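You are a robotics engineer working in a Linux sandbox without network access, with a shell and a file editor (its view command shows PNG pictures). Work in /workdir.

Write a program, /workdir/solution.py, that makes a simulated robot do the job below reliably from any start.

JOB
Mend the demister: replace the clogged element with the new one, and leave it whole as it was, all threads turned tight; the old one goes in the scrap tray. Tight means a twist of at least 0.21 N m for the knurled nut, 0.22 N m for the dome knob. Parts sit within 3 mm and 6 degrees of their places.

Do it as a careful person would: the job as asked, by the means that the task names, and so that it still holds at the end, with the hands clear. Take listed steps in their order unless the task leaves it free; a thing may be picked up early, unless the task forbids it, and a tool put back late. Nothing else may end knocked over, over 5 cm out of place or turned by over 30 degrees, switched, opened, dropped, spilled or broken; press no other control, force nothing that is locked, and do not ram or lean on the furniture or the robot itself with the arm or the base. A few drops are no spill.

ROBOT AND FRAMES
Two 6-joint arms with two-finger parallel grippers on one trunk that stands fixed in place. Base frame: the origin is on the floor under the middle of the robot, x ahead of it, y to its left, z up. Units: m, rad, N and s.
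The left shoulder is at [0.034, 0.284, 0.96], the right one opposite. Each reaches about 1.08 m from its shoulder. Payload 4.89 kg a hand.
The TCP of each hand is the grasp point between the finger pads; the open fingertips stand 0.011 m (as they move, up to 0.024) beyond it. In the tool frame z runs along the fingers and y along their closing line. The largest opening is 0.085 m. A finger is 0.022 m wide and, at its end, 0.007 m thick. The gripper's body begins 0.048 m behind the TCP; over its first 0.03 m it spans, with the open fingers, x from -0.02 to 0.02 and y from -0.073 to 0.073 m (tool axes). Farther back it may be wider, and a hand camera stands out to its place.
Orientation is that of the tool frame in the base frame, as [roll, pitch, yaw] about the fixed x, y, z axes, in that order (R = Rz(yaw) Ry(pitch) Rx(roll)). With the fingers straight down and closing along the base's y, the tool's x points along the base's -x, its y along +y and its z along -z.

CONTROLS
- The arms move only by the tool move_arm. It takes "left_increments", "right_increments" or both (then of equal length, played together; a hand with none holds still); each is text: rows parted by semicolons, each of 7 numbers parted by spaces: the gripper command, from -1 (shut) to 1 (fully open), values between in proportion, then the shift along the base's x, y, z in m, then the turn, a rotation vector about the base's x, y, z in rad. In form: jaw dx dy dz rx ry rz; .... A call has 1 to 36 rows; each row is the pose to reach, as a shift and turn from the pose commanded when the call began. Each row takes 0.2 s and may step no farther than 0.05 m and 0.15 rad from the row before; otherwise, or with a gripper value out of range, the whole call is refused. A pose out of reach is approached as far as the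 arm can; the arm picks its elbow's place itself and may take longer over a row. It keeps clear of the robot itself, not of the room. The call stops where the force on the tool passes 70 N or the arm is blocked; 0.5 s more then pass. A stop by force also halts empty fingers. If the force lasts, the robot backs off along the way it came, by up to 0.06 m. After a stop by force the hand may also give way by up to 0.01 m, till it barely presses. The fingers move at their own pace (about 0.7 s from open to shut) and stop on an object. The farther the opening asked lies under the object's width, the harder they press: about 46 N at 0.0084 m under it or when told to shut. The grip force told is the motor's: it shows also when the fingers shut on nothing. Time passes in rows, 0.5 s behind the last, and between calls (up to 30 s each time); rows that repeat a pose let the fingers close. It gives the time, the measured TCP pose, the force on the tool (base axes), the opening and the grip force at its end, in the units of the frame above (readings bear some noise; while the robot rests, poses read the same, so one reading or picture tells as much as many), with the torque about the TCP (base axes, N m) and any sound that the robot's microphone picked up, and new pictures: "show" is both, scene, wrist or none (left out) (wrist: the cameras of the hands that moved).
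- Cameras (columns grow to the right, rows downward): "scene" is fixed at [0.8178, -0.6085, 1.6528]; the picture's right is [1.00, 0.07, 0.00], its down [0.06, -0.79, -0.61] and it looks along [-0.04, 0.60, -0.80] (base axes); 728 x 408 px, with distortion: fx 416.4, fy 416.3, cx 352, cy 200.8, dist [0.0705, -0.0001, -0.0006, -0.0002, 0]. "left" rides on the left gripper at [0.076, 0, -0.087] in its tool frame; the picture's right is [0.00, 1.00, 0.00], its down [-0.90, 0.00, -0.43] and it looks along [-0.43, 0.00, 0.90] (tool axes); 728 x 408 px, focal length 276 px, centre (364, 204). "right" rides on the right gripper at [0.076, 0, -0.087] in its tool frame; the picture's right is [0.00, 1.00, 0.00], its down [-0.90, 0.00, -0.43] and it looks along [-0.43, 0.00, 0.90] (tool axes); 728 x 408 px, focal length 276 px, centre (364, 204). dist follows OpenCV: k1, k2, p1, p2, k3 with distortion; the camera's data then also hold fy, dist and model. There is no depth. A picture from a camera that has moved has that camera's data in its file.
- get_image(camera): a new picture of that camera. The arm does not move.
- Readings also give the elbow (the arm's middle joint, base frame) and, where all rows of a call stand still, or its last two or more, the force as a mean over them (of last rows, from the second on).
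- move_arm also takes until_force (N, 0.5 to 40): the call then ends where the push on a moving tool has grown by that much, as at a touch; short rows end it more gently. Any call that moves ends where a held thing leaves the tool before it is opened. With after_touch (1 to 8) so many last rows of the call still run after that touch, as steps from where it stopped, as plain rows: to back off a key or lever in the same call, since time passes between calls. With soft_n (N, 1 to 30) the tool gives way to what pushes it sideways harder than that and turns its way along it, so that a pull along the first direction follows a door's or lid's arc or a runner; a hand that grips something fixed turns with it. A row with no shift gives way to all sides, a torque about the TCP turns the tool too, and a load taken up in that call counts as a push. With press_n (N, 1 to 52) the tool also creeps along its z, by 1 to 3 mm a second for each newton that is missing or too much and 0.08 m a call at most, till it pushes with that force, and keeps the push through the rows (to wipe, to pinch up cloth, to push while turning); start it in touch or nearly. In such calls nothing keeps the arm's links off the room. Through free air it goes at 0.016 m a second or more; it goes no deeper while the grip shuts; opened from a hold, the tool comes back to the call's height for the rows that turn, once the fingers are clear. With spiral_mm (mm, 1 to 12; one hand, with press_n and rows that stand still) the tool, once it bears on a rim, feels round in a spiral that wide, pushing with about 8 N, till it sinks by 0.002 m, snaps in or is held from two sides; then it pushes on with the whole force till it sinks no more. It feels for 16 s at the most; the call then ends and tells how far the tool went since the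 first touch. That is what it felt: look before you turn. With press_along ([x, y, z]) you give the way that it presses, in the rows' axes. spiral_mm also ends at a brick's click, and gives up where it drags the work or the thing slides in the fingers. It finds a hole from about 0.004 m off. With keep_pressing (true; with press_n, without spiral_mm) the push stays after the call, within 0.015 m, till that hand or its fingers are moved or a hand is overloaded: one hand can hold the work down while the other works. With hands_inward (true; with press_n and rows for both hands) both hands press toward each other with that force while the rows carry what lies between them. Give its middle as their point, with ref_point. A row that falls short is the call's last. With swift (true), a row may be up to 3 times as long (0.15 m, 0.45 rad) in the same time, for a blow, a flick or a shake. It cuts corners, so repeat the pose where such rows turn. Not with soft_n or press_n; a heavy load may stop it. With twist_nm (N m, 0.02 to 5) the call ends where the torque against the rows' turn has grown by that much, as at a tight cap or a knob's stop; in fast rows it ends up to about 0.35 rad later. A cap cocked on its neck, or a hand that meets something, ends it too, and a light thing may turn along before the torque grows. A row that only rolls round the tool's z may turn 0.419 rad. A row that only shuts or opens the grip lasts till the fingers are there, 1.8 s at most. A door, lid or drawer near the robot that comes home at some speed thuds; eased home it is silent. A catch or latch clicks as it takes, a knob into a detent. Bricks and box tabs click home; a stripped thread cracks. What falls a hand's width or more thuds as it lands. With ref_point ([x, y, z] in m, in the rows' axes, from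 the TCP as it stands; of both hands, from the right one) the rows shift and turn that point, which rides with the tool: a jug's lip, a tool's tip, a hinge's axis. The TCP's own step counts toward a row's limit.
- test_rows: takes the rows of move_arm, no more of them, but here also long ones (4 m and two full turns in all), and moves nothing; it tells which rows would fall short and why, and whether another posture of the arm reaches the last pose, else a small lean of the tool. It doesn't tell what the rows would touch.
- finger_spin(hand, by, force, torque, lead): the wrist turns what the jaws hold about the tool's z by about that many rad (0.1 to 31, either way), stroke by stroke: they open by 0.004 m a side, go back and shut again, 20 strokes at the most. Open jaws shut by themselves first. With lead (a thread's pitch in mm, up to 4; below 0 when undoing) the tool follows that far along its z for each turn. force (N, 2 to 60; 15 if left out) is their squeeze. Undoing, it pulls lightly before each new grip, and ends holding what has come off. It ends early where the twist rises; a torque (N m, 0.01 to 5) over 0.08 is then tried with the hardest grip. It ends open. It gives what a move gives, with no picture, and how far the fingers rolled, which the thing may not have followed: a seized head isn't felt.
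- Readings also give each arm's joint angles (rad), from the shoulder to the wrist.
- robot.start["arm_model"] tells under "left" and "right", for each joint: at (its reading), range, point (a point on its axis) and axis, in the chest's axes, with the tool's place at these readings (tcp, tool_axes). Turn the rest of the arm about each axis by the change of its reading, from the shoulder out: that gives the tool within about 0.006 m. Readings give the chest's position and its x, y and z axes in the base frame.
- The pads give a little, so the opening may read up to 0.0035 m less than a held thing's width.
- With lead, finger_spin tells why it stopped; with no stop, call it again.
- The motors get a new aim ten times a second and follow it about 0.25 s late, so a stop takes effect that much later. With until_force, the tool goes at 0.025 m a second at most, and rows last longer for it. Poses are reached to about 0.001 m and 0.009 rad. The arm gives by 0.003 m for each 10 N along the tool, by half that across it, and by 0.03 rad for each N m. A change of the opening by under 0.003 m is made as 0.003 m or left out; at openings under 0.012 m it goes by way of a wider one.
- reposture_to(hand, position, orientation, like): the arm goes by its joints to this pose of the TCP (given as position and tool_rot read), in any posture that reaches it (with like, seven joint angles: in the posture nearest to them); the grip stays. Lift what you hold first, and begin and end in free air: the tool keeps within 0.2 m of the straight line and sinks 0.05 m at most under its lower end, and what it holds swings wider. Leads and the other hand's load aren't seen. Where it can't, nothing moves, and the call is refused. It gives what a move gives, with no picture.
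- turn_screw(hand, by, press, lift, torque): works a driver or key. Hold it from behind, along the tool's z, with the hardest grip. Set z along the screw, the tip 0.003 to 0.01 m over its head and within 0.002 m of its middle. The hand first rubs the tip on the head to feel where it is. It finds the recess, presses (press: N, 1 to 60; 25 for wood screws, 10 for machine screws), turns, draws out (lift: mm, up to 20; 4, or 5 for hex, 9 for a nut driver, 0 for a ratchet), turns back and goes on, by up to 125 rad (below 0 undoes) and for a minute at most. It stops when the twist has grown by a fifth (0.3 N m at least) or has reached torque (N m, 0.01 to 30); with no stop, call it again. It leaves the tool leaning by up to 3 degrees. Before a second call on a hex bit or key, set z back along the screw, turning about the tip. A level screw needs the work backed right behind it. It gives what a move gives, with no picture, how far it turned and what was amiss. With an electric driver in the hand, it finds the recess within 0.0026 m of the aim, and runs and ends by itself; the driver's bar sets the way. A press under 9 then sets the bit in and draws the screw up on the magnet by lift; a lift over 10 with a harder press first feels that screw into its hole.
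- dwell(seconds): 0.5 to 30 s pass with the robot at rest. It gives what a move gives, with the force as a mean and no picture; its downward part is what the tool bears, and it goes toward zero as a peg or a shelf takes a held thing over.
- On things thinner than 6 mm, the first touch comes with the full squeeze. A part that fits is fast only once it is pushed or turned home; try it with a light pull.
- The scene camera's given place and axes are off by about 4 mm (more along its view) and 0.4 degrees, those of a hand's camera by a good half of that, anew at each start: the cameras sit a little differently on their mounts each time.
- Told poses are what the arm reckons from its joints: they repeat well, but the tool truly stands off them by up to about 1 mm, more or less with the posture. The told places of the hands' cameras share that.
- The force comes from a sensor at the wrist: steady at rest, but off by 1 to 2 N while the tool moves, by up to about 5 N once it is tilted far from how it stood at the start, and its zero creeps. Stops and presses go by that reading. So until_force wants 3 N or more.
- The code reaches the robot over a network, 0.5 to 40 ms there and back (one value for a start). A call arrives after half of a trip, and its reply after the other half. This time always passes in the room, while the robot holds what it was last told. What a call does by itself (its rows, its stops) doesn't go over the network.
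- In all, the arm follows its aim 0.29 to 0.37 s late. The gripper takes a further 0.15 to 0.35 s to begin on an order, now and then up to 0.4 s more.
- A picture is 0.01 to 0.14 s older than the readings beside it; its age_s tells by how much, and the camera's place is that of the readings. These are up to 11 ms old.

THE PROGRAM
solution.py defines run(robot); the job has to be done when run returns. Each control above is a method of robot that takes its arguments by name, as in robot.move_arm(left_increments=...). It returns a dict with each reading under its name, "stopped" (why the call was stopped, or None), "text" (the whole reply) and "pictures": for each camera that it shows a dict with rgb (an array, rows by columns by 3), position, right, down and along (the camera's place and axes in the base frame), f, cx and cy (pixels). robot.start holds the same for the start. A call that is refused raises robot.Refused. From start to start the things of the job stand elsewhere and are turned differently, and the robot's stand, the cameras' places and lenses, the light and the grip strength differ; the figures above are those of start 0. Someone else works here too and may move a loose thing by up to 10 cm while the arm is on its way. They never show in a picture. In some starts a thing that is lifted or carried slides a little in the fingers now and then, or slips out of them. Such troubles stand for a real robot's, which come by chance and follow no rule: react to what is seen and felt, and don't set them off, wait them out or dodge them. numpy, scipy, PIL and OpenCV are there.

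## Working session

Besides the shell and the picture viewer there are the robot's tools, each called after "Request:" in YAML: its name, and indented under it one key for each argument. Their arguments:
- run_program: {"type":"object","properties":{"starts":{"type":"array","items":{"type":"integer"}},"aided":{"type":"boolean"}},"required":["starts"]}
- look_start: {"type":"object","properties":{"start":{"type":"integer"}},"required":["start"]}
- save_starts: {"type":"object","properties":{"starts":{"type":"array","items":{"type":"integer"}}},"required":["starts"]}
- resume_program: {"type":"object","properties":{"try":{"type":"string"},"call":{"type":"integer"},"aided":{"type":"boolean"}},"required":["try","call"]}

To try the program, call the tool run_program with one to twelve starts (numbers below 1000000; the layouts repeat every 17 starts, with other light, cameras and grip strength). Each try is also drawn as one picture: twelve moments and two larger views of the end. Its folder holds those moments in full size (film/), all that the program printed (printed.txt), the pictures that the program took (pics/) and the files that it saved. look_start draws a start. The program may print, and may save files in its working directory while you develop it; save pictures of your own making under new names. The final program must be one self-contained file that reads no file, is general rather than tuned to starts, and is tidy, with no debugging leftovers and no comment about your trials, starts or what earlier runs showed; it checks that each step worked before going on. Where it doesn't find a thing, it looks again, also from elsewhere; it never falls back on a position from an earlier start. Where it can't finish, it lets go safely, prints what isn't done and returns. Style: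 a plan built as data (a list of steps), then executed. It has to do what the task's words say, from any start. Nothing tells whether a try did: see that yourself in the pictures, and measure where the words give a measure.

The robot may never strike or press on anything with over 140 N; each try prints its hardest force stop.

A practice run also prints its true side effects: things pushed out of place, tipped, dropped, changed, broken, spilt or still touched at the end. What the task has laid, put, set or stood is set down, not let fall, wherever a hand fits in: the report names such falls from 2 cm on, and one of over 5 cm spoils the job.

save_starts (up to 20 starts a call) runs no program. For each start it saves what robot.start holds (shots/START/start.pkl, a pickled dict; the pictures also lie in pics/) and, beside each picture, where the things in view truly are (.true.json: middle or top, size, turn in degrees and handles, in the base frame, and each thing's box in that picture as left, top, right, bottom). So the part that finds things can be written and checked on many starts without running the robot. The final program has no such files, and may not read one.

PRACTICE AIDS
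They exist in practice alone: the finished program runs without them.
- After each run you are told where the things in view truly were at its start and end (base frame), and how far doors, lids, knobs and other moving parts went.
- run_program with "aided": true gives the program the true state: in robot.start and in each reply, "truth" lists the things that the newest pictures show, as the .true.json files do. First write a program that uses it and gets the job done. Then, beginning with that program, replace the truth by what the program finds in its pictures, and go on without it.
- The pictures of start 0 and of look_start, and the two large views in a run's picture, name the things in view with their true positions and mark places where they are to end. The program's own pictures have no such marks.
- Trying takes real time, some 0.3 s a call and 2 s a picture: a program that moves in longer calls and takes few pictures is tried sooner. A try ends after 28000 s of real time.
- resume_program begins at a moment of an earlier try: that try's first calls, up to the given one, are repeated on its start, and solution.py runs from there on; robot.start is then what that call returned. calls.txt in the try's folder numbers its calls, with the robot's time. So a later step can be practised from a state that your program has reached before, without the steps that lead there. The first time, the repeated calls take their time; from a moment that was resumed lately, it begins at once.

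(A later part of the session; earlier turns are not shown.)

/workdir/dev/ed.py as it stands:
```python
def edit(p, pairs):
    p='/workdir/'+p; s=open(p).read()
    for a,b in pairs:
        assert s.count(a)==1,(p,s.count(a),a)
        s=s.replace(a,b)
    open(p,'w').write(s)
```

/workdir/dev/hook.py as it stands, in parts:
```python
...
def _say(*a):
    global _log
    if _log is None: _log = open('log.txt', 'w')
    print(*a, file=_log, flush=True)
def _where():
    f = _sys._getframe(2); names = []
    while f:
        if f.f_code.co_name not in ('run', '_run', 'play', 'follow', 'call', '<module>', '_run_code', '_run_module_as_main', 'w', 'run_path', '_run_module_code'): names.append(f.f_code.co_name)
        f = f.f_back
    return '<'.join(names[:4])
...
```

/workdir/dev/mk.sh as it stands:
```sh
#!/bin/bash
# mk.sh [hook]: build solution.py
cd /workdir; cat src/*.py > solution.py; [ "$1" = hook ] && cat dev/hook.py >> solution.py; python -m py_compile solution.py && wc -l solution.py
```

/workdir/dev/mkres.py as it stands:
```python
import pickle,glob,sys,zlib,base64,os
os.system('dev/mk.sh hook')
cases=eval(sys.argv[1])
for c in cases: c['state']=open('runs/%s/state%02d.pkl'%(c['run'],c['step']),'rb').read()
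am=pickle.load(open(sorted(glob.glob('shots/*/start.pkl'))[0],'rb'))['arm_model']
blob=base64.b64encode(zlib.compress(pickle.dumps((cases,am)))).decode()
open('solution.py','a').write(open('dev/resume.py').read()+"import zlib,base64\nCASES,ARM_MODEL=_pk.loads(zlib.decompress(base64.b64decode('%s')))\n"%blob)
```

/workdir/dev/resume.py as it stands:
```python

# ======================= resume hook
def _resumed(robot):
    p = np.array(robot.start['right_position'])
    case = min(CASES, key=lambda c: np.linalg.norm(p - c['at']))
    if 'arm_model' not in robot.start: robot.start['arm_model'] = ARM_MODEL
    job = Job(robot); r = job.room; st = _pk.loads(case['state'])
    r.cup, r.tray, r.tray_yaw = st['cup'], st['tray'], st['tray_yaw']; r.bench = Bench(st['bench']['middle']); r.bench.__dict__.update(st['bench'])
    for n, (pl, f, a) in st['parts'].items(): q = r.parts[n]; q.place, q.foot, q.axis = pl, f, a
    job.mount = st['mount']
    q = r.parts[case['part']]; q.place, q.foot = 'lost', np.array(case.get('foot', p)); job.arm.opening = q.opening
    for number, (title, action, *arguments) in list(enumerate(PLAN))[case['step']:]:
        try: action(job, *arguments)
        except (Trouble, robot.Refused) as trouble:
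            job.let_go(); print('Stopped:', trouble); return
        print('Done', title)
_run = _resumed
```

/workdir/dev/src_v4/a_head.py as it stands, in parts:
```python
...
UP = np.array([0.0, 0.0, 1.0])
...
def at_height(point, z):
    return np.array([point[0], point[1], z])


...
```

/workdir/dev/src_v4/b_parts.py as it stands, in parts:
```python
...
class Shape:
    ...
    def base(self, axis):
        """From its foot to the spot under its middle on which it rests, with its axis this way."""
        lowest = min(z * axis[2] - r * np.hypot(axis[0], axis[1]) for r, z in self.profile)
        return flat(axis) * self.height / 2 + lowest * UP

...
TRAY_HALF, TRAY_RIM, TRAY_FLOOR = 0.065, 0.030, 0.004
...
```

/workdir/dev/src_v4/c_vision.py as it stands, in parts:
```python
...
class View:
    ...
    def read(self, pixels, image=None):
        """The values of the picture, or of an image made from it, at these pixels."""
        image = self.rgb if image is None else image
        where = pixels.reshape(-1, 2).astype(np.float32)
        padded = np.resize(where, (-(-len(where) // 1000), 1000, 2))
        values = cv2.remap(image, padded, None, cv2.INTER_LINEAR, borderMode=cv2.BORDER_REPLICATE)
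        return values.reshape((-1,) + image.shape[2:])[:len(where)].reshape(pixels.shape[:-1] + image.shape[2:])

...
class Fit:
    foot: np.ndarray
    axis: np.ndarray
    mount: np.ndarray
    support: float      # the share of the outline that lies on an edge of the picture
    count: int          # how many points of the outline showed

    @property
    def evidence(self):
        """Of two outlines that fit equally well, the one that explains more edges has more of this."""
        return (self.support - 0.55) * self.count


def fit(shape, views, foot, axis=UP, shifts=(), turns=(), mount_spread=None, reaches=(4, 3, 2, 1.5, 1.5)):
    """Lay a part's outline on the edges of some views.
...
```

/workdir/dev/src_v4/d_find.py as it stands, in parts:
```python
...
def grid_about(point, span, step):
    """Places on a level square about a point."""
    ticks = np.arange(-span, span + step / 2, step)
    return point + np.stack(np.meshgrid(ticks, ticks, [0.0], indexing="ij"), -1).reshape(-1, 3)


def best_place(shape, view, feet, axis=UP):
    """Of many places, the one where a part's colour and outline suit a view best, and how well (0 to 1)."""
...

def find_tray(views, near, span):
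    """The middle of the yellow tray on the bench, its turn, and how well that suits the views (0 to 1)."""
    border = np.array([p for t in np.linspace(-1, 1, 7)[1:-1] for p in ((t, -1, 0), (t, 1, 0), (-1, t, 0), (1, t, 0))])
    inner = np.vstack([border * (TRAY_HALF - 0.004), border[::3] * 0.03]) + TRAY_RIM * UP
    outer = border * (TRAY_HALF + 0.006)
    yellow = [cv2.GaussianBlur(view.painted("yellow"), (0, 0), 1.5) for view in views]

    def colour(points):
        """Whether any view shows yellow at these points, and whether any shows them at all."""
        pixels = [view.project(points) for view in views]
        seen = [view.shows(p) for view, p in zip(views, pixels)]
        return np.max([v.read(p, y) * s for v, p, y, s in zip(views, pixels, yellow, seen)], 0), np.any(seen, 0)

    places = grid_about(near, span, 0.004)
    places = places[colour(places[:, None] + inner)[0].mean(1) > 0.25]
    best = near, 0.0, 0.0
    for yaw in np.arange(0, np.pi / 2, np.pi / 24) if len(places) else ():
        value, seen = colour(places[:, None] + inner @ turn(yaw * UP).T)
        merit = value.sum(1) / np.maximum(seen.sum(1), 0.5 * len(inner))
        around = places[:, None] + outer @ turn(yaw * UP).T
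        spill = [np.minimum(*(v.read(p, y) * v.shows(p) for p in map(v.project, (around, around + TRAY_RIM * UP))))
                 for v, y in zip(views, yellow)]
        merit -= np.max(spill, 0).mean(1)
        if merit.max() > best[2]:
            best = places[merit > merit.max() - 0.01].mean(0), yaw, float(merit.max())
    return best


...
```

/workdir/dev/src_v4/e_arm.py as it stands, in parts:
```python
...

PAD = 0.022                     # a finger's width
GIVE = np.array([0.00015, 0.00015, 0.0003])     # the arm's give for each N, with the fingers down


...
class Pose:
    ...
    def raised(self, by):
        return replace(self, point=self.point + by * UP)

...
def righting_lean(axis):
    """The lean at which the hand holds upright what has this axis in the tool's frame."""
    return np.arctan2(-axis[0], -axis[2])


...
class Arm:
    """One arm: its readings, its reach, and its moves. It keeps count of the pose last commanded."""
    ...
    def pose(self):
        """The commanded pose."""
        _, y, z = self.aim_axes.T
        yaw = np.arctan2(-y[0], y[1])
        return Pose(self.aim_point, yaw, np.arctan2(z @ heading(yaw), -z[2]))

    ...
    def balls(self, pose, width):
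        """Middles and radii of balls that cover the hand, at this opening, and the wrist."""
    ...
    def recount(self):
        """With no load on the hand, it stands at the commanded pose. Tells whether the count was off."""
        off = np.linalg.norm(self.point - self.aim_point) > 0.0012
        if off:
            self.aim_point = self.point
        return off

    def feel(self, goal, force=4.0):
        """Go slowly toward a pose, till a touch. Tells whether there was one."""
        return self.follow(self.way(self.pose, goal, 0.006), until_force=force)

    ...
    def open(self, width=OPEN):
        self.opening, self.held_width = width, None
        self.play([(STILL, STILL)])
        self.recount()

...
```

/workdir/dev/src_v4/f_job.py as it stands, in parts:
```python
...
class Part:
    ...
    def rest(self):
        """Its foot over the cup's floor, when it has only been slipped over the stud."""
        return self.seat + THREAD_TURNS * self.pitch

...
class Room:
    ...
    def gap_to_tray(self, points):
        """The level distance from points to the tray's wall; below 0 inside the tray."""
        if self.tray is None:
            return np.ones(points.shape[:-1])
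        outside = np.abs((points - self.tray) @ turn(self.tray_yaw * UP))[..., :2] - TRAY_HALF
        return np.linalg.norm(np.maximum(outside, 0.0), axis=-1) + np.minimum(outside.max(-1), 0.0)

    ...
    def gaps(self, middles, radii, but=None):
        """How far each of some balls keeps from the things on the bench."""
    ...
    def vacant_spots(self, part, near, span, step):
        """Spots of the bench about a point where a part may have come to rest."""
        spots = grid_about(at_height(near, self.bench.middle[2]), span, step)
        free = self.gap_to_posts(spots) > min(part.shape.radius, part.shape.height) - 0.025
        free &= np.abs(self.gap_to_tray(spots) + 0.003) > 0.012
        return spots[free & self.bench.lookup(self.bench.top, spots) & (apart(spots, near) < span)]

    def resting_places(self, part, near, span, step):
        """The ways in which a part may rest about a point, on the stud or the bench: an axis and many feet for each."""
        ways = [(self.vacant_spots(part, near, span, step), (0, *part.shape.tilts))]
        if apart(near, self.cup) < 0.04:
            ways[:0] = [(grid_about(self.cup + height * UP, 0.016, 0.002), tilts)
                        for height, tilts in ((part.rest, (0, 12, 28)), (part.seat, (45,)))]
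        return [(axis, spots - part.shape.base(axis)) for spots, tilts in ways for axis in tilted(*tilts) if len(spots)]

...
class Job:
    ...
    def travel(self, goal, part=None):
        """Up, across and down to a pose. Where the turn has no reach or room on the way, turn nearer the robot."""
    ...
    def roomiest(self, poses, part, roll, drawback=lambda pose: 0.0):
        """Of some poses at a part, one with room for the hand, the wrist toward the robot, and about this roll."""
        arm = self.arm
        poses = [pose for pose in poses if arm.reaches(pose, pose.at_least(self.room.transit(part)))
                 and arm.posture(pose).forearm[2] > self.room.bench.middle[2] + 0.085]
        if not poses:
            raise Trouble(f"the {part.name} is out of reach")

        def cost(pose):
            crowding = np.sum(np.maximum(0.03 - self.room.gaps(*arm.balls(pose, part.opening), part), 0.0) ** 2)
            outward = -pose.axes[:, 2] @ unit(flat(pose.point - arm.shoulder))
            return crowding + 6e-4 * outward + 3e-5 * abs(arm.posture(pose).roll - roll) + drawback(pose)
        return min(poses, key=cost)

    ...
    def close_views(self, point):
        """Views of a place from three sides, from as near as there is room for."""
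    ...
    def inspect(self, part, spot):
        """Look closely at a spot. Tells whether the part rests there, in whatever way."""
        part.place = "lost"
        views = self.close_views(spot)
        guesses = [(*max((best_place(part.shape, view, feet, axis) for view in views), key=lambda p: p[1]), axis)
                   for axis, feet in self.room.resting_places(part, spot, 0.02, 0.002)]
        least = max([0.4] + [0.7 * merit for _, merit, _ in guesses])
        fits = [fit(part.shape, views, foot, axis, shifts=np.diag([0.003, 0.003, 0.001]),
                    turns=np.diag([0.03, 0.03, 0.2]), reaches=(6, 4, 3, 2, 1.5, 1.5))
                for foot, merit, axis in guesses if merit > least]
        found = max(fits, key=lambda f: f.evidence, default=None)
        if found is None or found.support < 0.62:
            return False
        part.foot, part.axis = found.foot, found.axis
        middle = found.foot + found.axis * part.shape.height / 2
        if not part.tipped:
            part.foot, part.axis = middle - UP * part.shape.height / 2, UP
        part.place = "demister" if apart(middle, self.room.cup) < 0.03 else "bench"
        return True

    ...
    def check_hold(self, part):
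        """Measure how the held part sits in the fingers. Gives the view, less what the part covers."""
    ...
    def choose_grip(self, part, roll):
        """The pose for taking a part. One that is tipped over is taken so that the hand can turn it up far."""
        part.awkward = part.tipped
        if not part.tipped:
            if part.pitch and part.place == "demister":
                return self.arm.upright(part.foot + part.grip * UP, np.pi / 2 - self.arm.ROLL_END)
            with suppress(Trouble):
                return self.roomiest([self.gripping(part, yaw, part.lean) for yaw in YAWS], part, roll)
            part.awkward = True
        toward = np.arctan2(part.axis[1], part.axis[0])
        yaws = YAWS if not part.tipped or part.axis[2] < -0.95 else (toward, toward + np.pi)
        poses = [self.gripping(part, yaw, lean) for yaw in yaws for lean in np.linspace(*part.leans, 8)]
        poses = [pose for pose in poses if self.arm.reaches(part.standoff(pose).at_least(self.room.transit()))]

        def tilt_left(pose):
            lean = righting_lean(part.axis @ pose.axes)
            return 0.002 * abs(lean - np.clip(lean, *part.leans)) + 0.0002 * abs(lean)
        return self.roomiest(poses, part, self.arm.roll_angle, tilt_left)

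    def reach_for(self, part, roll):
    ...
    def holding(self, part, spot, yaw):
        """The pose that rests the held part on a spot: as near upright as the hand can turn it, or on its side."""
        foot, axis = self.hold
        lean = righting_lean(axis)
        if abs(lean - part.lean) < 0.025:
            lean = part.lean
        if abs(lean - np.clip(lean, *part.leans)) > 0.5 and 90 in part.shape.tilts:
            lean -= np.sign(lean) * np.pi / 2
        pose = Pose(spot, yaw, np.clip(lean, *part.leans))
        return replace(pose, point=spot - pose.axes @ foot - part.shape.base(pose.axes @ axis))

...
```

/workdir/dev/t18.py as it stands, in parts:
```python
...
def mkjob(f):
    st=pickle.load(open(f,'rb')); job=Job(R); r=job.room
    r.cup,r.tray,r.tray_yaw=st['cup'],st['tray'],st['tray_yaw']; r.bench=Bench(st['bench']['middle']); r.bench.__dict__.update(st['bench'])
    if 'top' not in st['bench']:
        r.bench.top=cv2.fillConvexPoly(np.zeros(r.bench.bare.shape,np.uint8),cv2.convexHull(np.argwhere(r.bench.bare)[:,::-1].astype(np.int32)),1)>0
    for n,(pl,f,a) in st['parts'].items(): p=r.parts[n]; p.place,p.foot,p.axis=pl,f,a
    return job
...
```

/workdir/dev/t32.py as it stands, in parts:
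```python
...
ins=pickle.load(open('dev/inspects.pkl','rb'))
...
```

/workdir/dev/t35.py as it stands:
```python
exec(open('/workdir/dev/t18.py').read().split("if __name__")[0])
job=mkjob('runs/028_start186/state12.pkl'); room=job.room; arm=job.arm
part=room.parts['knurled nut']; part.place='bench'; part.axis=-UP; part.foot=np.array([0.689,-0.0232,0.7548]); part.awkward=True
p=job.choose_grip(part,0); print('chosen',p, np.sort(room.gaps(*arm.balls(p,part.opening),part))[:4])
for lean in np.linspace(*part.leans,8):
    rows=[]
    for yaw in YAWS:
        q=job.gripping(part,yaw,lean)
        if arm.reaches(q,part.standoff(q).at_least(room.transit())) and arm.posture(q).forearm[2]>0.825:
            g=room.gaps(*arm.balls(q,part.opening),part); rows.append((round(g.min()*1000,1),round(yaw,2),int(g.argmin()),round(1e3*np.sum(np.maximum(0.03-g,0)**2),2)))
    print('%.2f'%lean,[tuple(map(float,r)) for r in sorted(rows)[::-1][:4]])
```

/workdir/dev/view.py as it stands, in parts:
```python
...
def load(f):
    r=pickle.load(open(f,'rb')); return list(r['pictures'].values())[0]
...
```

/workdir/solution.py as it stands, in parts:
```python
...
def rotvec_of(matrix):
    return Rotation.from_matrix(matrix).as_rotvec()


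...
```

```bash
cd /workdir; cat > dev/e40.py <<'E'
exec(open('dev/ed.py').read())
edit('src/d_find.py',[('''def find_tray(views, near, span):''','''def best_rest(shape, views, ways):
    """Of the ways in which a part may rest, the fit that the views bear out best, if they bear out any."""
    guesses = [(*max((best_place(shape, view, feet, axis) for view in views), key=lambda place: place[1]), axis)
               for axis, feet in ways]
    least = max([0.4] + [0.7 * merit for _, merit, _ in guesses])
    best, most = None, 0.0
    for foot, merit, axis in guesses:
        if merit > least:
            found = fit(shape, views, foot, axis, shifts=np.diag([0.003, 0.003, 0.001]),
                        turns=np.diag([0.03, 0.03, 0.2]), reaches=(6, 4, 3, 2, 1.5, 1.5))
            # A fit counts for more the more edges it explains, and for less if it has the part sink or hover.
            hover = (found.foot + shape.base(found.axis) - foot - shape.base(axis))[2]
            evidence = (found.support - 0.55) * found.count / (1 + (hover / 0.0025) ** 2)
            if found.support >= 0.62 and evidence > most:
                best, most = found, evidence
    return best


def find_tray(views, near, span):''')])
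edit('src/c_vision.py',[('''    count: int          # how many points of the outline showed

    @property
    def evidence(self):
        """Of two outlines that fit equally well, the one that explains more edges has more of this."""
        return (self.support - 0.55) * self.count
''','''    count: int          # how many points of the outline showed
''')])
edit('src/e_arm.py',[('''PAD = 0.022                     # a finger's width
''','''PAD = 0.022                     # a finger's width
EYE = np.array([0.076, 0.0, -0.087])            # the hand's camera, in the tool's frame
''')])
edit('src/f_job.py',[('''        views = self.close_views(spot)
        guesses = [(*max((best_place(part.shape, view, feet, axis) for view in views), key=lambda p: p[1]), axis)
                   for axis, feet in self.room.resting_places(part, spot, 0.02, 0.002)]
        least = max([0.4] + [0.7 * merit for _, merit, _ in guesses])
        fits = [fit(part.shape, views, foot, axis, shifts=np.diag([0.003, 0.003, 0.001]),
                    turns=np.diag([0.03, 0.03, 0.2]), reaches=(6, 4, 3, 2, 1.5, 1.5))
                for foot, merit, axis in guesses if merit > least]
        found = max(fits, key=lambda f: f.evidence, default=None)
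        if found is None or found.support < 0.62:
''','''        found = best_rest(part.shape, self.close_views(spot), self.room.resting_places(part, spot, 0.02, 0.002))
        if found is None:
'''),
('''        """Spots of the bench about a point where a part may have come to rest."""
        spots = grid_about(at_height(near, self.bench.middle[2]), span, step)
''','''        """Spots of the bench or the tray's floor, about a point, where a part may have come to rest."""
        spots = grid_about(at_height(near, self.bench.middle[2]), span, step)
        spots[self.gap_to_tray(spots) < 0] += TRAY_FLOOR * UP
'''),
('''            ways[:0] = [(grid_about(self.cup + height * UP, 0.016, 0.002), tilts)
                        for height, tilts in ((part.rest, (0, 12, 28)), (part.seat, (45,)))]
''','''            on_stud = [(part.rest, (0, 12, 28)), (part.seat, (45, 180) if 180 in part.shape.tilts else (45,))]
            if part.pitch:
                on_stud += [(part.seat, (0,)), ((part.seat + part.rest) / 2, (0,))]
            ways[:0] = [(grid_about(self.cup + height * UP, 0.016, 0.002), tilts) for height, tilts in on_stud]
'''),
('''        """The pose for taking a part. One that is tipped over is taken so that the hand can turn it up far."""
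''','''        """The pose for taking a part. One that is tipped over is taken with room, in sight, and to be turned up far."""
'''),
('''        def tilt_left(pose):
            lean = righting_lean(part.axis @ pose.axes)
            return 0.002 * abs(lean - np.clip(lean, *part.leans)) + 0.0002 * abs(lean)
        return self.roomiest(poses, part, self.arm.roll_angle, tilt_left)
''','''        def drawback(pose):
            lean = righting_lean(part.axis @ pose.axes)
            tilt_left = abs(lean - np.clip(lean, *part.leans))
            sight_line = np.linspace(pose.point + pose.axes @ EYE, part.foot + part.waist * part.axis, 6)[:-1]
            gap = min(self.room.gaps(*self.arm.balls(pose, part.opening), part).min(),
                      self.room.gaps(sight_line, 0.0, part).min())
            return 0.002 * tilt_left + 0.0002 * abs(lean) + 0.5 * max(0.008 - gap, 0.0)
        return self.roomiest(poses, part, self.arm.roll_angle, drawback)
''')])
E
python dev/e40.py; awk 'length>120{print FILENAME": "FNR}' src/*.py; python dev/t35.py | head -1
cat > dev/t36.py <<'E'
# old vs new grip choice on all tipped cases
exec(open('/workdir/dev/t32.py').read().split("if __name__")[0])
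res=sorted(pickle.load(open('dev/fits0.pkl','rb'))+pickle.load(open('dev/fits1.pkl','rb')),key=lambda r:(r[1],r[2]['tilt']))
old={}; exec(''.join(open(f).read() for f in sorted(glob.glob('dev/src_v4/*.py'))),old)
n=0
for i,name,t,cup,fits in res:
    if not 12<t['tilt'] or 'element' in name and t['tilt']>170: continue
    good=[f for f in fits if abs(np.degrees(np.arccos(np.clip(f[4][2],-1,1)))-t['tilt'])<12]
    f=max(good,key=lambda f:(f[5]-.55)*f[6]); c=ins[i]
    job=mkjob('%s/state%02d.pkl'%(c['dir'],c['step'])); part=job.room.parts[name]; part.foot,part.axis,part.place=f[3],f[4],'bench'
    out=[]
    for fn in (old['Job'].choose_grip,Job.choose_grip):
        try:
            p=fn(job,part,0); l=righting_lean(part.axis@p.axes)
            out.append('yaw %.2f lean %.2f left %.2f gap %.1f'%(p.yaw,p.lean,abs(l-np.clip(l,*part.leans)),1000*job.room.gaps(*job.arm.balls(p,part.opening),part).min()))
        except Exception as e: out.append(str(e))
    n+=1
    if out[0]!=out[1]: print(i,name,t['tilt'],t['centre'],out)
print(n)
E
python dev/t36.py
```

```text
chosen Pose(point=array([ 0.6911, -0.0253,  0.7694]), yaw=np.float64(2.356194490192345), lean=np.float64(0.22285714285714298)) [0.0082 0.0161 0.0167 0.0177]Traceback (most recent call last):
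  File "/workdir/dev/t36.py", line 2, in <module>
    exec(open('/workdir/dev/t32.py').read().split("if __name__")[0])
    ~~~~^^^^^^^^^^^^^^^^^^^^^^^^^^^^^^^^^^^^^^^^^^^^^^^^^^^^^^^^^^^^
  File "<string>", line 2
    exec(open('/workdir/dev/t18.py').read().split("
                                                  ^
SyntaxError: unterminated string literal (detected at line 2)
```

```bash
cd /workdir; sed -i "s|exec(open('/workdir/dev/t32.py').read().split(\"if __name__\")\[0\])|exec(open('/workdir/dev/t32.py').read().split('\\\\nif __name__')[0])|" dev/t36.py; head -2 dev/t36.py; python dev/t36.py
```

```text
# old vs new grip choice on all tipped cases
exec(open('/workdir/dev/t32.py').read().split('\nif __name__')[0])
44 knurled nut 90 [0.604, -0.147, 0.755] ['yaw 0.24 lean -0.43 left 0.48 gap 5.3', 'yaw 0.24 lean -0.21 left 0.69 gap 7.8']
194 knurled nut 90 [0.652, -0.077, 0.755] ['yaw -1.05 lean -0.43 left 0.48 gap -0.7', 'yaw 2.09 lean -0.43 left 1.13 gap 10.2']
99
```

```bash
cd /workdir; sed -i 's/0.5 \* max(0.008 - gap, 0.0)/0.5 * max(0.005 - gap, 0.0)/' src/f_job.py; python dev/t35.py | head -1; echo; python dev/t36.py; python - <<'E'
import glob
d='runs/028_start186'
pics=[f.split('/')[-1][:3] for f in sorted(glob.glob(d+'/pics/*.png')) if not f.split('/')[-1].startswith('000')]
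calls=[l.split()[0] for l in open(d+'/calls.txt') if 'get_image' in l]
print(len(pics),len(calls)); print([(p,c) for p,c in zip(pics,calls) if int(p)>=260])
E
```

```text
chosen Pose(point=array([ 0.6911, -0.0253,  0.7694]), yaw=np.float64(2.356194490192345), lean=np.float64(0.22285714285714298)) [0.0082 0.0161 0.0167 0.0177]

194 knurled nut 90 [0.652, -0.077, 0.755] ['yaw -1.05 lean -0.43 left 0.48 gap -0.7', 'yaw 2.09 lean -0.43 left 1.13 gap 10.2']
99
96 96
[('260', '222'), ('266', '227'), ('268', '229'), ('272', '233'), ('274', '235'), ('276', '237'), ('278', '239'), ('282', '242'), ('284', '244'), ('286', '246'), ('289', '249'), ('291', '251'), ('294', '253'), ('296', '255'), ('298', '257'), ('300', '259'), ('302', '261'), ('307', '265'), ('309', '267'), ('311', '269'), ('314', '272'), ('316', '274'), ('319', '276'), ('321', '278'), ('323', '280'), ('325', '282'), ('327', '284'), ('332', '288'), ('334', '290'), ('338', '294'), ('341', '297'), ('350', '306'), ('353', '308'), ('355', '310'), ('357', '312'), ('359', '314'), ('361', '316'), ('363', '318'), ('365', '320'), ('368', '322'), ('370', '324'), ('372', '326'), ('374', '328'), ('376', '330'), ('379', '333'), ('382', '335'), ('384', '337'), ('386', '339')]
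```

```bash
cd /workdir; python dev/mkres.py "[dict(run='028_start186',step=12,part='knurled nut',at=[0.668,-0.086,0.858])]"; python -m py_compile solution.py && echo ok
```

```text
1468 solution.py
ok
```

Request:
resume_program:
  try: "028_start186"
  call: 232
  aided: true

```text
start 186: the program ran to its end; ended at 970 s after 227 calls; force stops 0; side effects: none; picture: runs/029_start186/film.png
truly, at the start (base frame, m): element middle [0.83, -0.208, 0.762], turned 17.0 degrees; filter dome middle [0.799, -0.05, 0.818], turned -45.0 degrees; dome knob middle [0.799, -0.05, 0.878], turned -45.0 degrees; scrap tray top [0.999, -0.286, 0.744], turned -27.0 degrees; fire hose cabinet right door middle [0.569, 0.561, 1.1], turned to 0.0 degrees (shut 0.0, open 100.0)
truly, at the end (base frame, m): element middle [0.799, -0.049, 0.79], turned 22.0 degrees; filter dome middle [0.799, -0.049, 0.818], turned -51.0 degrees; dome knob middle [0.799, -0.05, 0.878], turned 168.0 degrees; clogged element middle [1.0, -0.285, 0.766], turned -43.0 degrees; scrap tray top [1.0, -0.286, 0.744], turned -27.0 degrees; fire hose cabinet right door middle [0.569, 0.561, 1.1], turned to 0.0 degrees (shut 0.0, open 100.0)
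truly, parts that move: fire hose cabinet right door turns from 0 (shut) to 100 (open) degrees: 0 at the start, 0 to 0 on the way, 0 at the end; blue mailer left inner wall turns from 90 (shut) to 0 (open) degrees: 0 at the start, 0 to 0 on the way, 0 at the end; blue mailer left wall top turns from 90 (shut) to 0 (open) degrees: 0 at the start, 0 to 0 on the way, 0 at the end; blue mailer left outer wall turns from 90 (shut) to 0 (open) degrees: -0 at the start, -0 to -0 on the way, -0 at the end; blue mailer left back ear turns from 90 (shut) to 0 (open) degrees: 0 at the start, 0 to 0 on the way, 0 at the end; blue mailer left front ear turns from 90 (shut) to 0 (open) degrees: -0 at the start, -0 to -0 on the way, -0 at the end
The knurled nut does not stand where it was put; fetching it again.
The knurled nut slipped out of the fingers; fetching it again.
The knurled nut does not stand where it was put; fetching it again.
Done screw the knurled nut tight
Done fit the dome
Done screw the dome knob tight
Done stand clear
```

Request:
resume_program:
  try: "028_start186"
  call: 305
  aided: true

```text
start 186: the program ran to its end; ended at 750 s after 57 calls; force stops 0; side effects: none; picture: runs/030_start186/film.png
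truly, at the start (base frame, m): element middle [0.83, -0.208, 0.762], turned 17.0 degrees; filter dome middle [0.799, -0.05, 0.818], turned -45.0 degrees; dome knob middle [0.799, -0.05, 0.878], turned -45.0 degrees; scrap tray top [0.999, -0.286, 0.744], turned -27.0 degrees; fire hose cabinet right door middle [0.569, 0.561, 1.1], turned to 0.0 degrees (shut 0.0, open 100.0)
truly, at the end (base frame, m): element middle [0.799, -0.049, 0.79], turned 22.0 degrees; clamp plate middle [0.799, -0.05, 0.819], turned -38.0 degrees; filter dome middle [0.71, 0.085, 0.79], turned -44.0 degrees; knurled nut middle [0.778, -0.195, 0.747], turned -171.0 degrees; dome knob middle [0.651, -0.014, 0.75], turned 139.0 degrees; clogged element middle [1.0, -0.285, 0.766], turned -43.0 degrees; scrap tray top [1.0, -0.286, 0.744], turned -27.0 degrees; scrap tray middle [1.0, -0.286, 0.755], turned -27.0 degrees; fire hose cabinet right door middle [0.569, 0.561, 1.1], turned to 0.0 degrees (shut 0.0, open 100.0); demister leaflet middle [1.159, 0.029, 0.873], turned -64.0 degrees
truly, parts that move: fire hose cabinet right door turns from 0 (shut) to 100 (open) degrees: 0 at the start, 0 to 0 on the way, 0 at the end
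The knurled nut does not stand where it was put; fetching it again.
Stopped: a pose was out of reach
```

```bash
cd /workdir; grep -v best_place runs/030_start186/log.txt | cut -c1-260 | tail -75
```

```text
#17 t673 rt93 move<travel<carry<park  p[0.7844, -0.1944, 0.9281] q6 2.90 F[1.0, 0.5, -2.2] Tz 0.03 w 0.0280 g46 
#18 PIC right look<check_hold<carry<park | knurled nut [0.791, -0.191, 0.917] tilt 92 yaw 104.0
       fit foot [ 0.7863 -0.1934  0.9187] axis [ 0.9285  0.3673 -0.0554] support 0.37 n 128
       fit foot [ 0.7862 -0.1935  0.919 ] axis [ 0.9264  0.3665 -0.0866] support 0.37 n 127
       fit foot [ 0.7871 -0.1925  0.9221] axis [ 0.7759  0.3052 -0.5521] support 0.37 n 146
       fit foot [ 0.7838 -0.1941  0.9365] axis [ 0.8373  0.3306 -0.4354] support 0.49 n 150
       fit foot [ 0.7862 -0.1923  0.9053] axis [ 0.8762  0.3465 -0.3349] support 0.42 n 146
       fit foot [ 0.7844 -0.1941  0.9131] axis [ 0.9266  0.3666 -0.0832] support 0.75 n 130
       fit foot [ 0.7838 -0.1946  0.917 ] axis [ 0.9283  0.3672 -0.059 ] support 0.77 n 129
       fit foot [ 0.7843 -0.1938  0.9198] axis [0.9221 0.3637 0.1324] support 0.66 n 128
       fit foot [ 0.7843 -0.1933  0.9235] axis [0.9034 0.3554 0.24  ] support 0.68 n 74
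       fit foot [ 0.7938 -0.1889  0.8908] axis [0.877  0.3438 0.3358] support 0.47 n 123
       fit foot [ 0.7847 -0.1942  0.9156] axis [0.7875 0.3051 0.5355] support 0.52 n 125
#19 t676 rt100 move<travel<set_down<park  p[0.7871, -0.1932, 0.7948] q6 2.91 F[0.9, 0.6, -1.2] Tz 0.04 w 0.0280 g46 
#20 PIC right look<check_hold<set_down<park | knurled nut [0.794, -0.191, 0.784] tilt 92 yaw 103.0
       fit foot [ 0.787  -0.1937  0.781 ] axis [ 0.9288  0.3607 -0.0849] support 0.72 n 134
       fit foot [ 0.787  -0.1937  0.7812] axis [ 0.9294  0.3609 -0.0776] support 0.75 n 134
#21 t678 rt105 feel<set_down<park<transfer {'until_force': 4.0} p[0.7873, -0.1926, 0.7652] q6 2.91 F[1.8, 0.2, 0.0] Tz 0.09 w 0.0280 g46 stopped in row 7 (right hand): the force on the tool changed by as much as was asked; the commanded pose now lies on the ro
#22 t680 rt108 open<release<set_down<park  p[0.7862, -0.1924, 0.7653] q6 2.91 F[1.0, 0.2, -1.3] Tz 0.05 w 0.0452 g0 
#23 t682 rt110 move<release<set_down<park  p[0.7866, -0.1925, 0.8157] q6 2.91 F[0.9, 0.1, -2.0] Tz 0.06 w 0.0452 g0 
#24 t685 rt113 move<travel<close_views<inspect  p[0.7925, -0.1904, 0.9292] q6 2.10 F[0.1, 0.2, -0.7] Tz 0.00 w 0.0452 g0 
#25 PIC right look<close_views<inspect<release | knurled nut [0.794, -0.19, 0.754] tilt 90 yaw 112.0
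#26 t690 rt119 move<travel<close_views<inspect  p[0.7931, -0.1905, 0.929] q6 0.00 F[-0.2, 0.0, -0.1] Tz 0.00 w 0.0452 g0 
#27 PIC right look<close_views<inspect<release | 
#28 t695 rt125 move<travel<close_views<inspect  p[0.7931, -0.1903, 0.929] q6 -2.10 F[-0.2, 0.0, -0.2] Tz -0.01 w 0.0452 g0 
#29 PIC right look<close_views<inspect<release | 
       fit foot [ 0.7972 -0.189   0.7406] axis [ 0.0004 -0.0203  0.9998] support 0.54 n 252
       fit foot [ 0.7864 -0.1936  0.754 ] axis [ 0.9242  0.382  -0.001 ] support 0.87 n 271
       fit foot [ 0.7864 -0.1936  0.754 ] axis [ 0.9236  0.3834 -0.002 ] support 0.88 n 271
       fit foot [ 0.7856 -0.1973  0.7541] axis [ 0.7578  0.6523 -0.0168] support 0.52 n 264
       fit foot [ 0.7885 -0.2015  0.7547] axis [ 0.3739  0.9275 -0.0018] support 0.39 n 298
       fit foot [ 0.7907 -0.2038  0.7546] axis [ 0.0736  0.9972 -0.0165] support 0.50 n 301
       fit foot [ 0.8028 -0.1876  0.7537] axis [-0.941  -0.3319  0.0658] support 0.65 n 260
       fit foot [ 0.8031 -0.1869  0.7537] axis [-0.9266 -0.3749  0.0299] support 0.71 n 259
       fit foot [ 0.8006 -0.1834  0.7535] axis [-0.897  -0.4362  0.0716] support 0.57 n 257
       fit foot [ 0.793  -0.19    0.7558] axis [-0.0103 -0.0008 -0.9999] support 0.53 n 342
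!!!! DROPPED ('does not stand where it was put',) release<set_down<park<transfer
#30 PIC scene _dropped<release<set_down<park | 
#31 PIC right _dropped<release<set_down<park | 
#32 t699 rt137 open<transfer<_resumed  p[0.7931, -0.1903, 0.929] q6 -2.10 F[-0.1, 0.2, 0.0] Tz 0.00 w 0.0452 g0 
#33 t704 rt142 move<travel<reach_for<<genexpr>  p[0.8009, -0.1871, 0.929] q6 0.53 F[0.1, -0.6, -0.4] Tz 0.00 w 0.0452 g0 
#34 t709 rt147 move<travel<reach_for<<genexpr>  p[0.8073, -0.1847, 0.9292] q6 2.90 F[-1.0, -0.3, -0.3] Tz -0.02 w 0.0452 g0 
#35 t714 rt152 feel<reach_for<<genexpr><take {'until_force': 5.0} p[0.808, -0.1846, 0.8188] q6 2.90 F[-0.3, -0.6, 0.3] Tz -0.03 w 0.0452 g0 
#36 PIC right look<sight<reach_for<<genexpr> | 
       fit foot [ 0.7874 -0.1933  0.754 ] axis [ 0.9236  0.3834 -0.002 ] support 0.98 n 120
#37 t717 rt157 feel<reach_for<<genexpr><take {'until_force': 5.0} p[0.799, -0.1881, 0.7702] q6 2.90 F[-0.1, -1.0, 0.2] Tz -0.04 w 0.0452 g0 
#38 PIC right look<sight<reach_for<<genexpr> | 
       fit foot [ 0.7877 -0.1932  0.754 ] axis [ 0.9236  0.3834 -0.002 ] support 0.92 n 153
#39 t718 rt160 shut<grasp<<genexpr><take  p[0.799, -0.1882, 0.77] q6 2.90 F[-0.3, -0.6, 0.3] Tz -0.03 w 0.0280 g46 
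#40 t720 rt164 move<take<transfer<_resumed  p[0.7987, -0.1882, 0.9291] q6 2.90 F[-0.3, -0.8, -1.2] Tz -0.05 w 0.0280 g46 
#41 PIC right look<check_hold<take<transfer | knurled nut [0.796, -0.189, 0.913] tilt 91 yaw 108.0
       fit foot [ 0.7883 -0.1932  0.9118] axis [ 0.9236  0.3834 -0.0022] support 0.91 n 106
       fit foot [ 0.7889 -0.193   0.9126] axis [ 0.9229  0.3833 -0.0356] support 0.95 n 106
#42 t724 rt171 move<travel<carry<park  p[0.7799, -0.1947, 0.929] q6 2.90 F[1.4, 0.7, -1.1] Tz 0.02 w 0.0280 g45 
#43 PIC right look<check_hold<carry<park | knurled nut [0.792, -0.19, 0.919] tilt 29 yaw -175.0
       fit foot [ 0.7882 -0.1924  0.9109] axis [0.4239 0.1767 0.8883] support 0.92 n 106
       fit foot [ 0.7877 -0.1925  0.912 ] axis [0.4516 0.1881 0.8722] support 0.98 n 104
#44 t726 rt175 move<travel<set_down<park  p[0.7815, -0.194, 0.7876] q6 2.91 F[0.6, 0.6, -1.7] Tz 0.00 w 0.0280 g46 
#45 PIC right look<check_hold<set_down<park | knurled nut [0.793, -0.189, 0.777] tilt 29 yaw -175.0
       fit foot [ 0.7897 -0.1916  0.7695] axis [0.424  0.1767 0.8883] support 0.90 n 107
       fit foot [ 0.7891 -0.1918  0.7708] axis [0.4547 0.1894 0.8703] support 0.98 n 106
#46 t728 rt181 feel<set_down<park<transfer {'until_force': 4.0} p[0.7925, -0.1897, 0.7705] q6 2.86 F[0.1, 0.3, -1.3] Tz 0.00 w 0.0280 g46 stopped in row 8 (right hand): the force on the tool changed by as much as was asked; the commanded pose now lies on the r
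#47 t729 rt182 open<release<set_down<park  p[0.7922, -0.1902, 0.7707] q6 2.86 F[0.3, 0.4, -0.5] Tz 0.00 w 0.0447 g0 
#48 t730 rt183 move<release<set_down<park  p[0.7929, -0.1901, 0.8202] q6 2.86 F[0.4, 0.6, -0.6] Tz -0.01 w 0.0447 g0 
#49 t734 rt187 move<travel<close_views<inspect  p[0.7943, -0.1906, 0.9281] q6 2.39 F[-0.6, -2.3, 0.0] Tz -0.09 w 0.0447 g0 
#50 PIC right look<close_views<inspect<release | knurled nut [0.778, -0.195, 0.747] tilt 0 yaw -171.0
#51 t739 rt194 move<travel<close_views<inspect  p[0.7936, -0.1911, 0.9284] q6 0.00 F[0.6, 0.1, -0.7] Tz 0.01 w 0.0447 g0 
#52 PIC right look<close_views<inspect<release | 
#53 t744 rt199 move<travel<close_views<inspect  p[0.7937, -0.1906, 0.9282] q6 -2.39 F[-0.4, -0.2, -0.1] Tz -0.02 w 0.0447 g0 
#54 PIC right look<close_views<inspect<release | 
       fit foot [ 0.7774 -0.1963  0.7392] axis [0.0013 0.     1.    ] support 0.94 n 142
       fit foot [ 0.7775 -0.1964  0.7537] axis [-0.0035 -0.0139 -0.9999] support 0.45 n 181
#55 t748 rt205 move<travel<reach_for<<genexpr>  p[0.7808, -0.1952, 0.9281] q6 -2.82 F[-1.4, -1.3, -0.2] Tz -0.16 w 0.0447 g0 right hand out of reach, approached as far as the arm can: row 7 (row 7: joint 3 at its end (1 is at the shoulder); short by 0.001 m an
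#56 t749 rt207 open<let_go<_resumed  p[0.7806, -0.195, 0.9272] q6 -2.82 F[-0.7, -0.9, -0.3] Tz -0.12 w 0.0607 g0 
#57 t750 rt208 move<let_go<_resumed  p[0.778, -0.196, 0.9376] q6 -2.82 F[-0.8, -1.0, -0.6] Tz -0.12 w 0.0607 g0 right hand out of reach, approached as far as the arm can: row 1 (row 1: joint 3 at its end (1 is at the shoulder); short by 0.022 m and 0.017 rad)
```

```bash
cd /workdir; grep -E "DROPPED|knurled nut \[|STEP" runs/029_start186/log.txt | sed -E 's/^(#[0-9]+) PIC [a-z]+ ([^ ]*) \|.*(knurled nut \[[^;]*).*/\1 \2 \3/' | cut -c1-170 | head -50
```

```text
==== STEP 12 screw the knurled nut tight call 0
#1 look<other_views<seek<take knurled nut [0.69, -0.022, 0.747] tilt 180 yaw 155.0
#15 look<check_hold<take<transfer knurled nut [0.689, -0.023, 0.906] tilt 180 yaw 157.0
#17 look<check_hold<carry<park knurled nut [0.791, -0.19, 0.913] tilt 118 yaw -136.0
#19 look<check_hold<set_down<park knurled nut [0.793, -0.19, 0.782] tilt 118 yaw -136.0
#24 look<close_views<inspect<release knurled nut [0.807, -0.187, 0.747] tilt 180 yaw -150.0
!!!! DROPPED ('does not stand where it was put',) release<set_down<park<transfer
#40 look<check_hold<take<transfer knurled nut [0.808, -0.187, 0.908] tilt 179 yaw -148.0
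#43 look<check_hold<carry<park knurled nut [0.791, -0.192, 0.915] tilt 92 yaw 93.0
!!!! DROPPED ('slipped out of the fingers',) move<travel<set_down<park
#45 _dropped<move<travel<set_down knurled nut [0.778, -0.197, 0.755] tilt 90 yaw -92.0
#62 look<check_hold<take<transfer knurled nut [0.778, -0.199, 0.913] tilt 90 yaw -93.0
#65 look<check_hold<carry<park knurled nut [0.793, -0.192, 0.913] tilt 87 yaw 117.0
#67 look<check_hold<set_down<park knurled nut [0.794, -0.19, 0.78] tilt 91 yaw 131.0
#72 look<close_views<inspect<release knurled nut [0.794, -0.189, 0.754] tilt 90 yaw 128.0
!!!! DROPPED ('does not stand where it was put',) release<set_down<park<transfer
#88 look<check_hold<take<transfer knurled nut [0.794, -0.19, 0.915] tilt 90 yaw 127.0
#91 look<check_hold<carry<park knurled nut [0.793, -0.191, 0.914] tilt 2 yaw -150.0
#93 look<check_hold<set_down<park knurled nut [0.797, -0.189, 0.772] tilt 6 yaw -150.0
#98 look<close_views<inspect<release knurled nut [0.791, -0.191, 0.747] tilt 0 yaw -150.0
#111 look<check_hold<take<transfer knurled nut [0.791, -0.192, 0.909] tilt 0 yaw -149.0
#114 look<check_hold<lower_on_stud<mount_part knurled nut [0.796, -0.05, 0.898] tilt 6 yaw -138.0
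#158 look<sight<release<mount_part knurled nut [0.799, -0.05, 0.833] tilt 0 yaw -154.0
==== STEP 13 fit the dome call 158
==== STEP 14 screw the dome knob tight call 175
==== STEP 15 stand clear call 226
```

```bash
cd /workdir; cat > dev/e41.py <<'E'
exec(open('dev/ed.py').read())
edit('src/e_arm.py',[('''        off = np.linalg.norm(self.point - self.aim_point) > 0.0012
        if off:
            self.aim_point = self.point
        return off
''','''        shifted = np.linalg.norm(self.point - self.aim_point) > 0.0012
        turned = np.linalg.norm(rotvec_of(self.axes @ self.aim_axes.T)) > 0.02
        if shifted:
            self.aim_point = self.point
        if turned:
            self.aim_axes = self.axes
        return shifted or turned
''')])
edit('src/f_job.py',[('''*part.leans)) > 0.5 and 90 in''','''*part.leans)) > 0.6 and 90 in'''),
('''        arm = self.arm
        self.travel(self.holding(part, spot + 0.025 * UP, yaw), part)
        self.check_hold(part)
        touched = arm.feel(self.holding(part, spot - 0.012 * UP, yaw))
''','''        arm, over = self.arm, spot + 0.025 * UP
        self.travel(self.holding(part, over, yaw), part)
        self.check_hold(part)
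        self.travel(self.holding(part, over, yaw), part)
        touched = arm.feel(arm.pose.raised(-0.037))
''')])
E
python dev/e41.py; cat >> dev/hook.py <<'E'
_recount = Arm.recount
def _rc(s):
    a = np.linalg.norm(rotvec_of(s.axes @ s.aim_axes.T))
    if a > 0.01: _say('       TURNED %.3f' % a, _where())
    return _recount(s)
Arm.recount = _rc
E
python dev/mkres.py "[dict(run='028_start186',step=12,part='knurled nut',at=[0.668,-0.086,0.858])]"; python -m py_compile solution.py && echo ok
```

```text
1478 solution.py
ok
```

Request:
resume_program:
  try: "028_start186"
  call: 305
  aided: true

```text
start 186: the program ran to its end; ended at 1063 s after 184 calls; force stops 0; side effects: none; picture: runs/031_start186/film.png
truly, at the start (base frame, m): element middle [0.83, -0.208, 0.762], turned 17.0 degrees; filter dome middle [0.799, -0.05, 0.818], turned -45.0 degrees; dome knob middle [0.799, -0.05, 0.878], turned -45.0 degrees; scrap tray top [0.999, -0.286, 0.744], turned -27.0 degrees; fire hose cabinet right door middle [0.569, 0.561, 1.1], turned to 0.0 degrees (shut 0.0, open 100.0)
truly, at the end (base frame, m): filter dome middle [0.799, -0.048, 0.818], turned -52.0 degrees; dome knob middle [0.799, -0.05, 0.878], turned 172.0 degrees; clogged element middle [1.0, -0.285, 0.766], turned -43.0 degrees; scrap tray top [1.0, -0.286, 0.744], turned -27.0 degrees; fire hose cabinet right door middle [0.569, 0.561, 1.1], turned to 0.0 degrees (shut 0.0, open 100.0)
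truly, parts that move: fire hose cabinet right door turns from 0 (shut) to 100 (open) degrees: 0 at the start, 0 to 0 on the way, 0 at the end
The knurled nut does not stand where it was put; fetching it again.
Done screw the knurled nut tight
Done fit the dome
Done screw the dome knob tight
Done stand clear
```

```bash
cd /workdir; grep -E "TURNED|DROPPED|STEP|out of reach" runs/031_start186/log.txt | cut -c1-170 | head -30; grep -E "knurled nut \[" runs/031_start186/log.txt | sed -E 's/^(#[0-9]+) PIC [a-z]+ ([^ ]*) \|.*(knurled nut \[[^;]*).*/\1 \2 \3/' | cut -c1-150; grep -E "spin<" runs/031_start186/log.txt | cut -c1-330; cat dev/digest.py
```

```text
==== STEP 12 screw the knurled nut tight call 0
!!!! DROPPED ('does not stand where it was put',) release<set_down<park<transfer
==== STEP 13 fit the dome call 107
==== STEP 14 screw the dome knob tight call 124
       TURNED 0.024 move<regrip<start_thread<mount_part
==== STEP 15 stand clear call 183
#1 look<other_views<seek<take knurled nut [0.799, -0.05, 0.833] tilt 180 yaw -166.0
#16 look<check_hold<take<transfer knurled nut [0.8, -0.05, 0.92] tilt 180 yaw -166.0
#19 look<check_hold<carry<park knurled nut [0.792, -0.191, 0.917] tilt 92 yaw -64.0
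#21 look<check_hold<set_down<park knurled nut [0.793, -0.189, 0.781] tilt 92 yaw -64.0
#27 look<close_views<inspect<release knurled nut [0.794, -0.192, 0.755] tilt 90 yaw -68.0
#43 look<check_hold<take<transfer knurled nut [0.794, -0.192, 0.913] tilt 90 yaw -67.0
#45 look<check_hold<carry<park knurled nut [0.792, -0.191, 0.917] tilt 28 yaw -111.0
#47 look<check_hold<set_down<park knurled nut [0.793, -0.19, 0.776] tilt 28 yaw -111.0
#53 look<close_views<inspect<release knurled nut [0.788, -0.198, 0.747] tilt 0 yaw -111.0
#65 look<check_hold<take<transfer knurled nut [0.788, -0.199, 0.909] tilt 0 yaw -112.0
#68 look<check_hold<lower_on_stud<mount_part knurled nut [0.798, -0.05, 0.898] tilt 0 yaw -102.0
#107 look<sight<release<mount_part knurled nut [0.799, -0.05, 0.833] tilt 0 yaw -122.0
#103 t855 rt362 spin<<genexpr><tighten<mount_part {'hand': 'right', 'by': 10.0, 'torque': 0.12, 'lead': 1.25} p[0.7995, -0.0495, 0.8547] q6 1.21 F[-0.4, 0.6, 0.1] Tz -0.01 w 0.0435 g0 fingers rolled: 2.723 / strokes: 3 / stopped: the twist at the wrist rose to the torque asked for
#104 t868 rt381 spin<<genexpr><tighten<mount_part {'hand': 'right', 'by': 1.2, 'torque': 0.36, 'lead': 1.25} p[0.7995, -0.0496, 0.8547] q6 1.61 F[-0.3, 0.3, 0.1] Tz 0.00 w 0.0432 g0 fingers rolled: 0.14 / strokes: 2 / stopped: the twist at the wrist rose to the torque asked for
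#179 t1044 rt696 spin<<genexpr><tighten<mount_part {'hand': 'right', 'by': 10.0, 'torque': 0.12, 'lead': 1.0} p[0.7992, -0.0498, 0.8964] q6 1.09 F[0.5, -0.3, 0.4] Tz 0.00 w 0.0527 g0 fingers rolled: 2.723 / strokes: 3 / stopped: the twist at the wrist rose to the torque asked for
#180 t1057 rt719 spin<<genexpr><tighten<mount_part {'hand': 'right', 'by': 1.2, 'torque': 0.36, 'lead': 1.0} p[0.7992, -0.0499, 0.8964] q6 1.21 F[-0.4, 0.4, -0.4] Tz 0.00 w 0.0515 g0 fingers rolled: 0.0 / strokes: 2 / stopped: the twist at the wrist rose to the torque asked for
import sys,glob,re,numpy as np
for d in sorted(glob.glob('/workdir/runs/%s_start*'%sys.argv[1])):
    L=open(d+'/log.txt').read().split('\n'); step='';ev=[];sight=[];hold=[];F=(0,'');tq=[];meas=None;where=''
    for i,l in enumerate(L):
        m=re.match(r'==== STEP (\d+)',l)
        if m: step=m.group(1)
        if l.startswith('#'): where=l
        if l.startswith('!!!!'): ev.append('%s:%s@%s'%(step,l[5:40].replace("DROPPED ('",''),where.split()[0]))
        if 'PIC' in l and '<seek' in l and 'other_views' in l: ev.append(step+':seek'+l.split()[0])
        if 'PIC' in l and 'close_views<inspect<release' in l and 'close_views' not in L[i-1]+L[i-2]: ev.append(step+':insp'+l.split()[0])
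        if 'spiral_mm' in l: ev.append(step+':sp')
        m=re.search(r'support (\S+) n (\d+)',l)
        if m:
            s=float(m.group(1))
            if 'sight<' in where: sight.append((s,step+where.split()[0]))
            if 'measure_dem' in where: meas=s
            if 'check_hold' in where:
                if hold and hold[-1][1]==step+where.split()[0]: hold[-1]=max(hold[-1],(s,hold[-1][1]))
                else: hold.append((s,step+where.split()[0]))
        m=re.search(r' F\[(.*?)\] Tz (\S+)',l)
        if m:
            f=np.linalg.norm(np.array(m.group(1).split(','),float)); F=max(F,(round(f),step+l.split()[0]))
            if 'spin<' in l:
                t=re.search(r"'torque': ([\d.]+)",l).group(1); tq.append(t[2:]+('+' if 'torque asked' in l else '-'))
    print(d.split('start')[1],'meas',meas,'sight',min(sight,default=None),'hold',min(hold,default=None),'F',F,' '.join(tq),'|',' '.join(ev))
```

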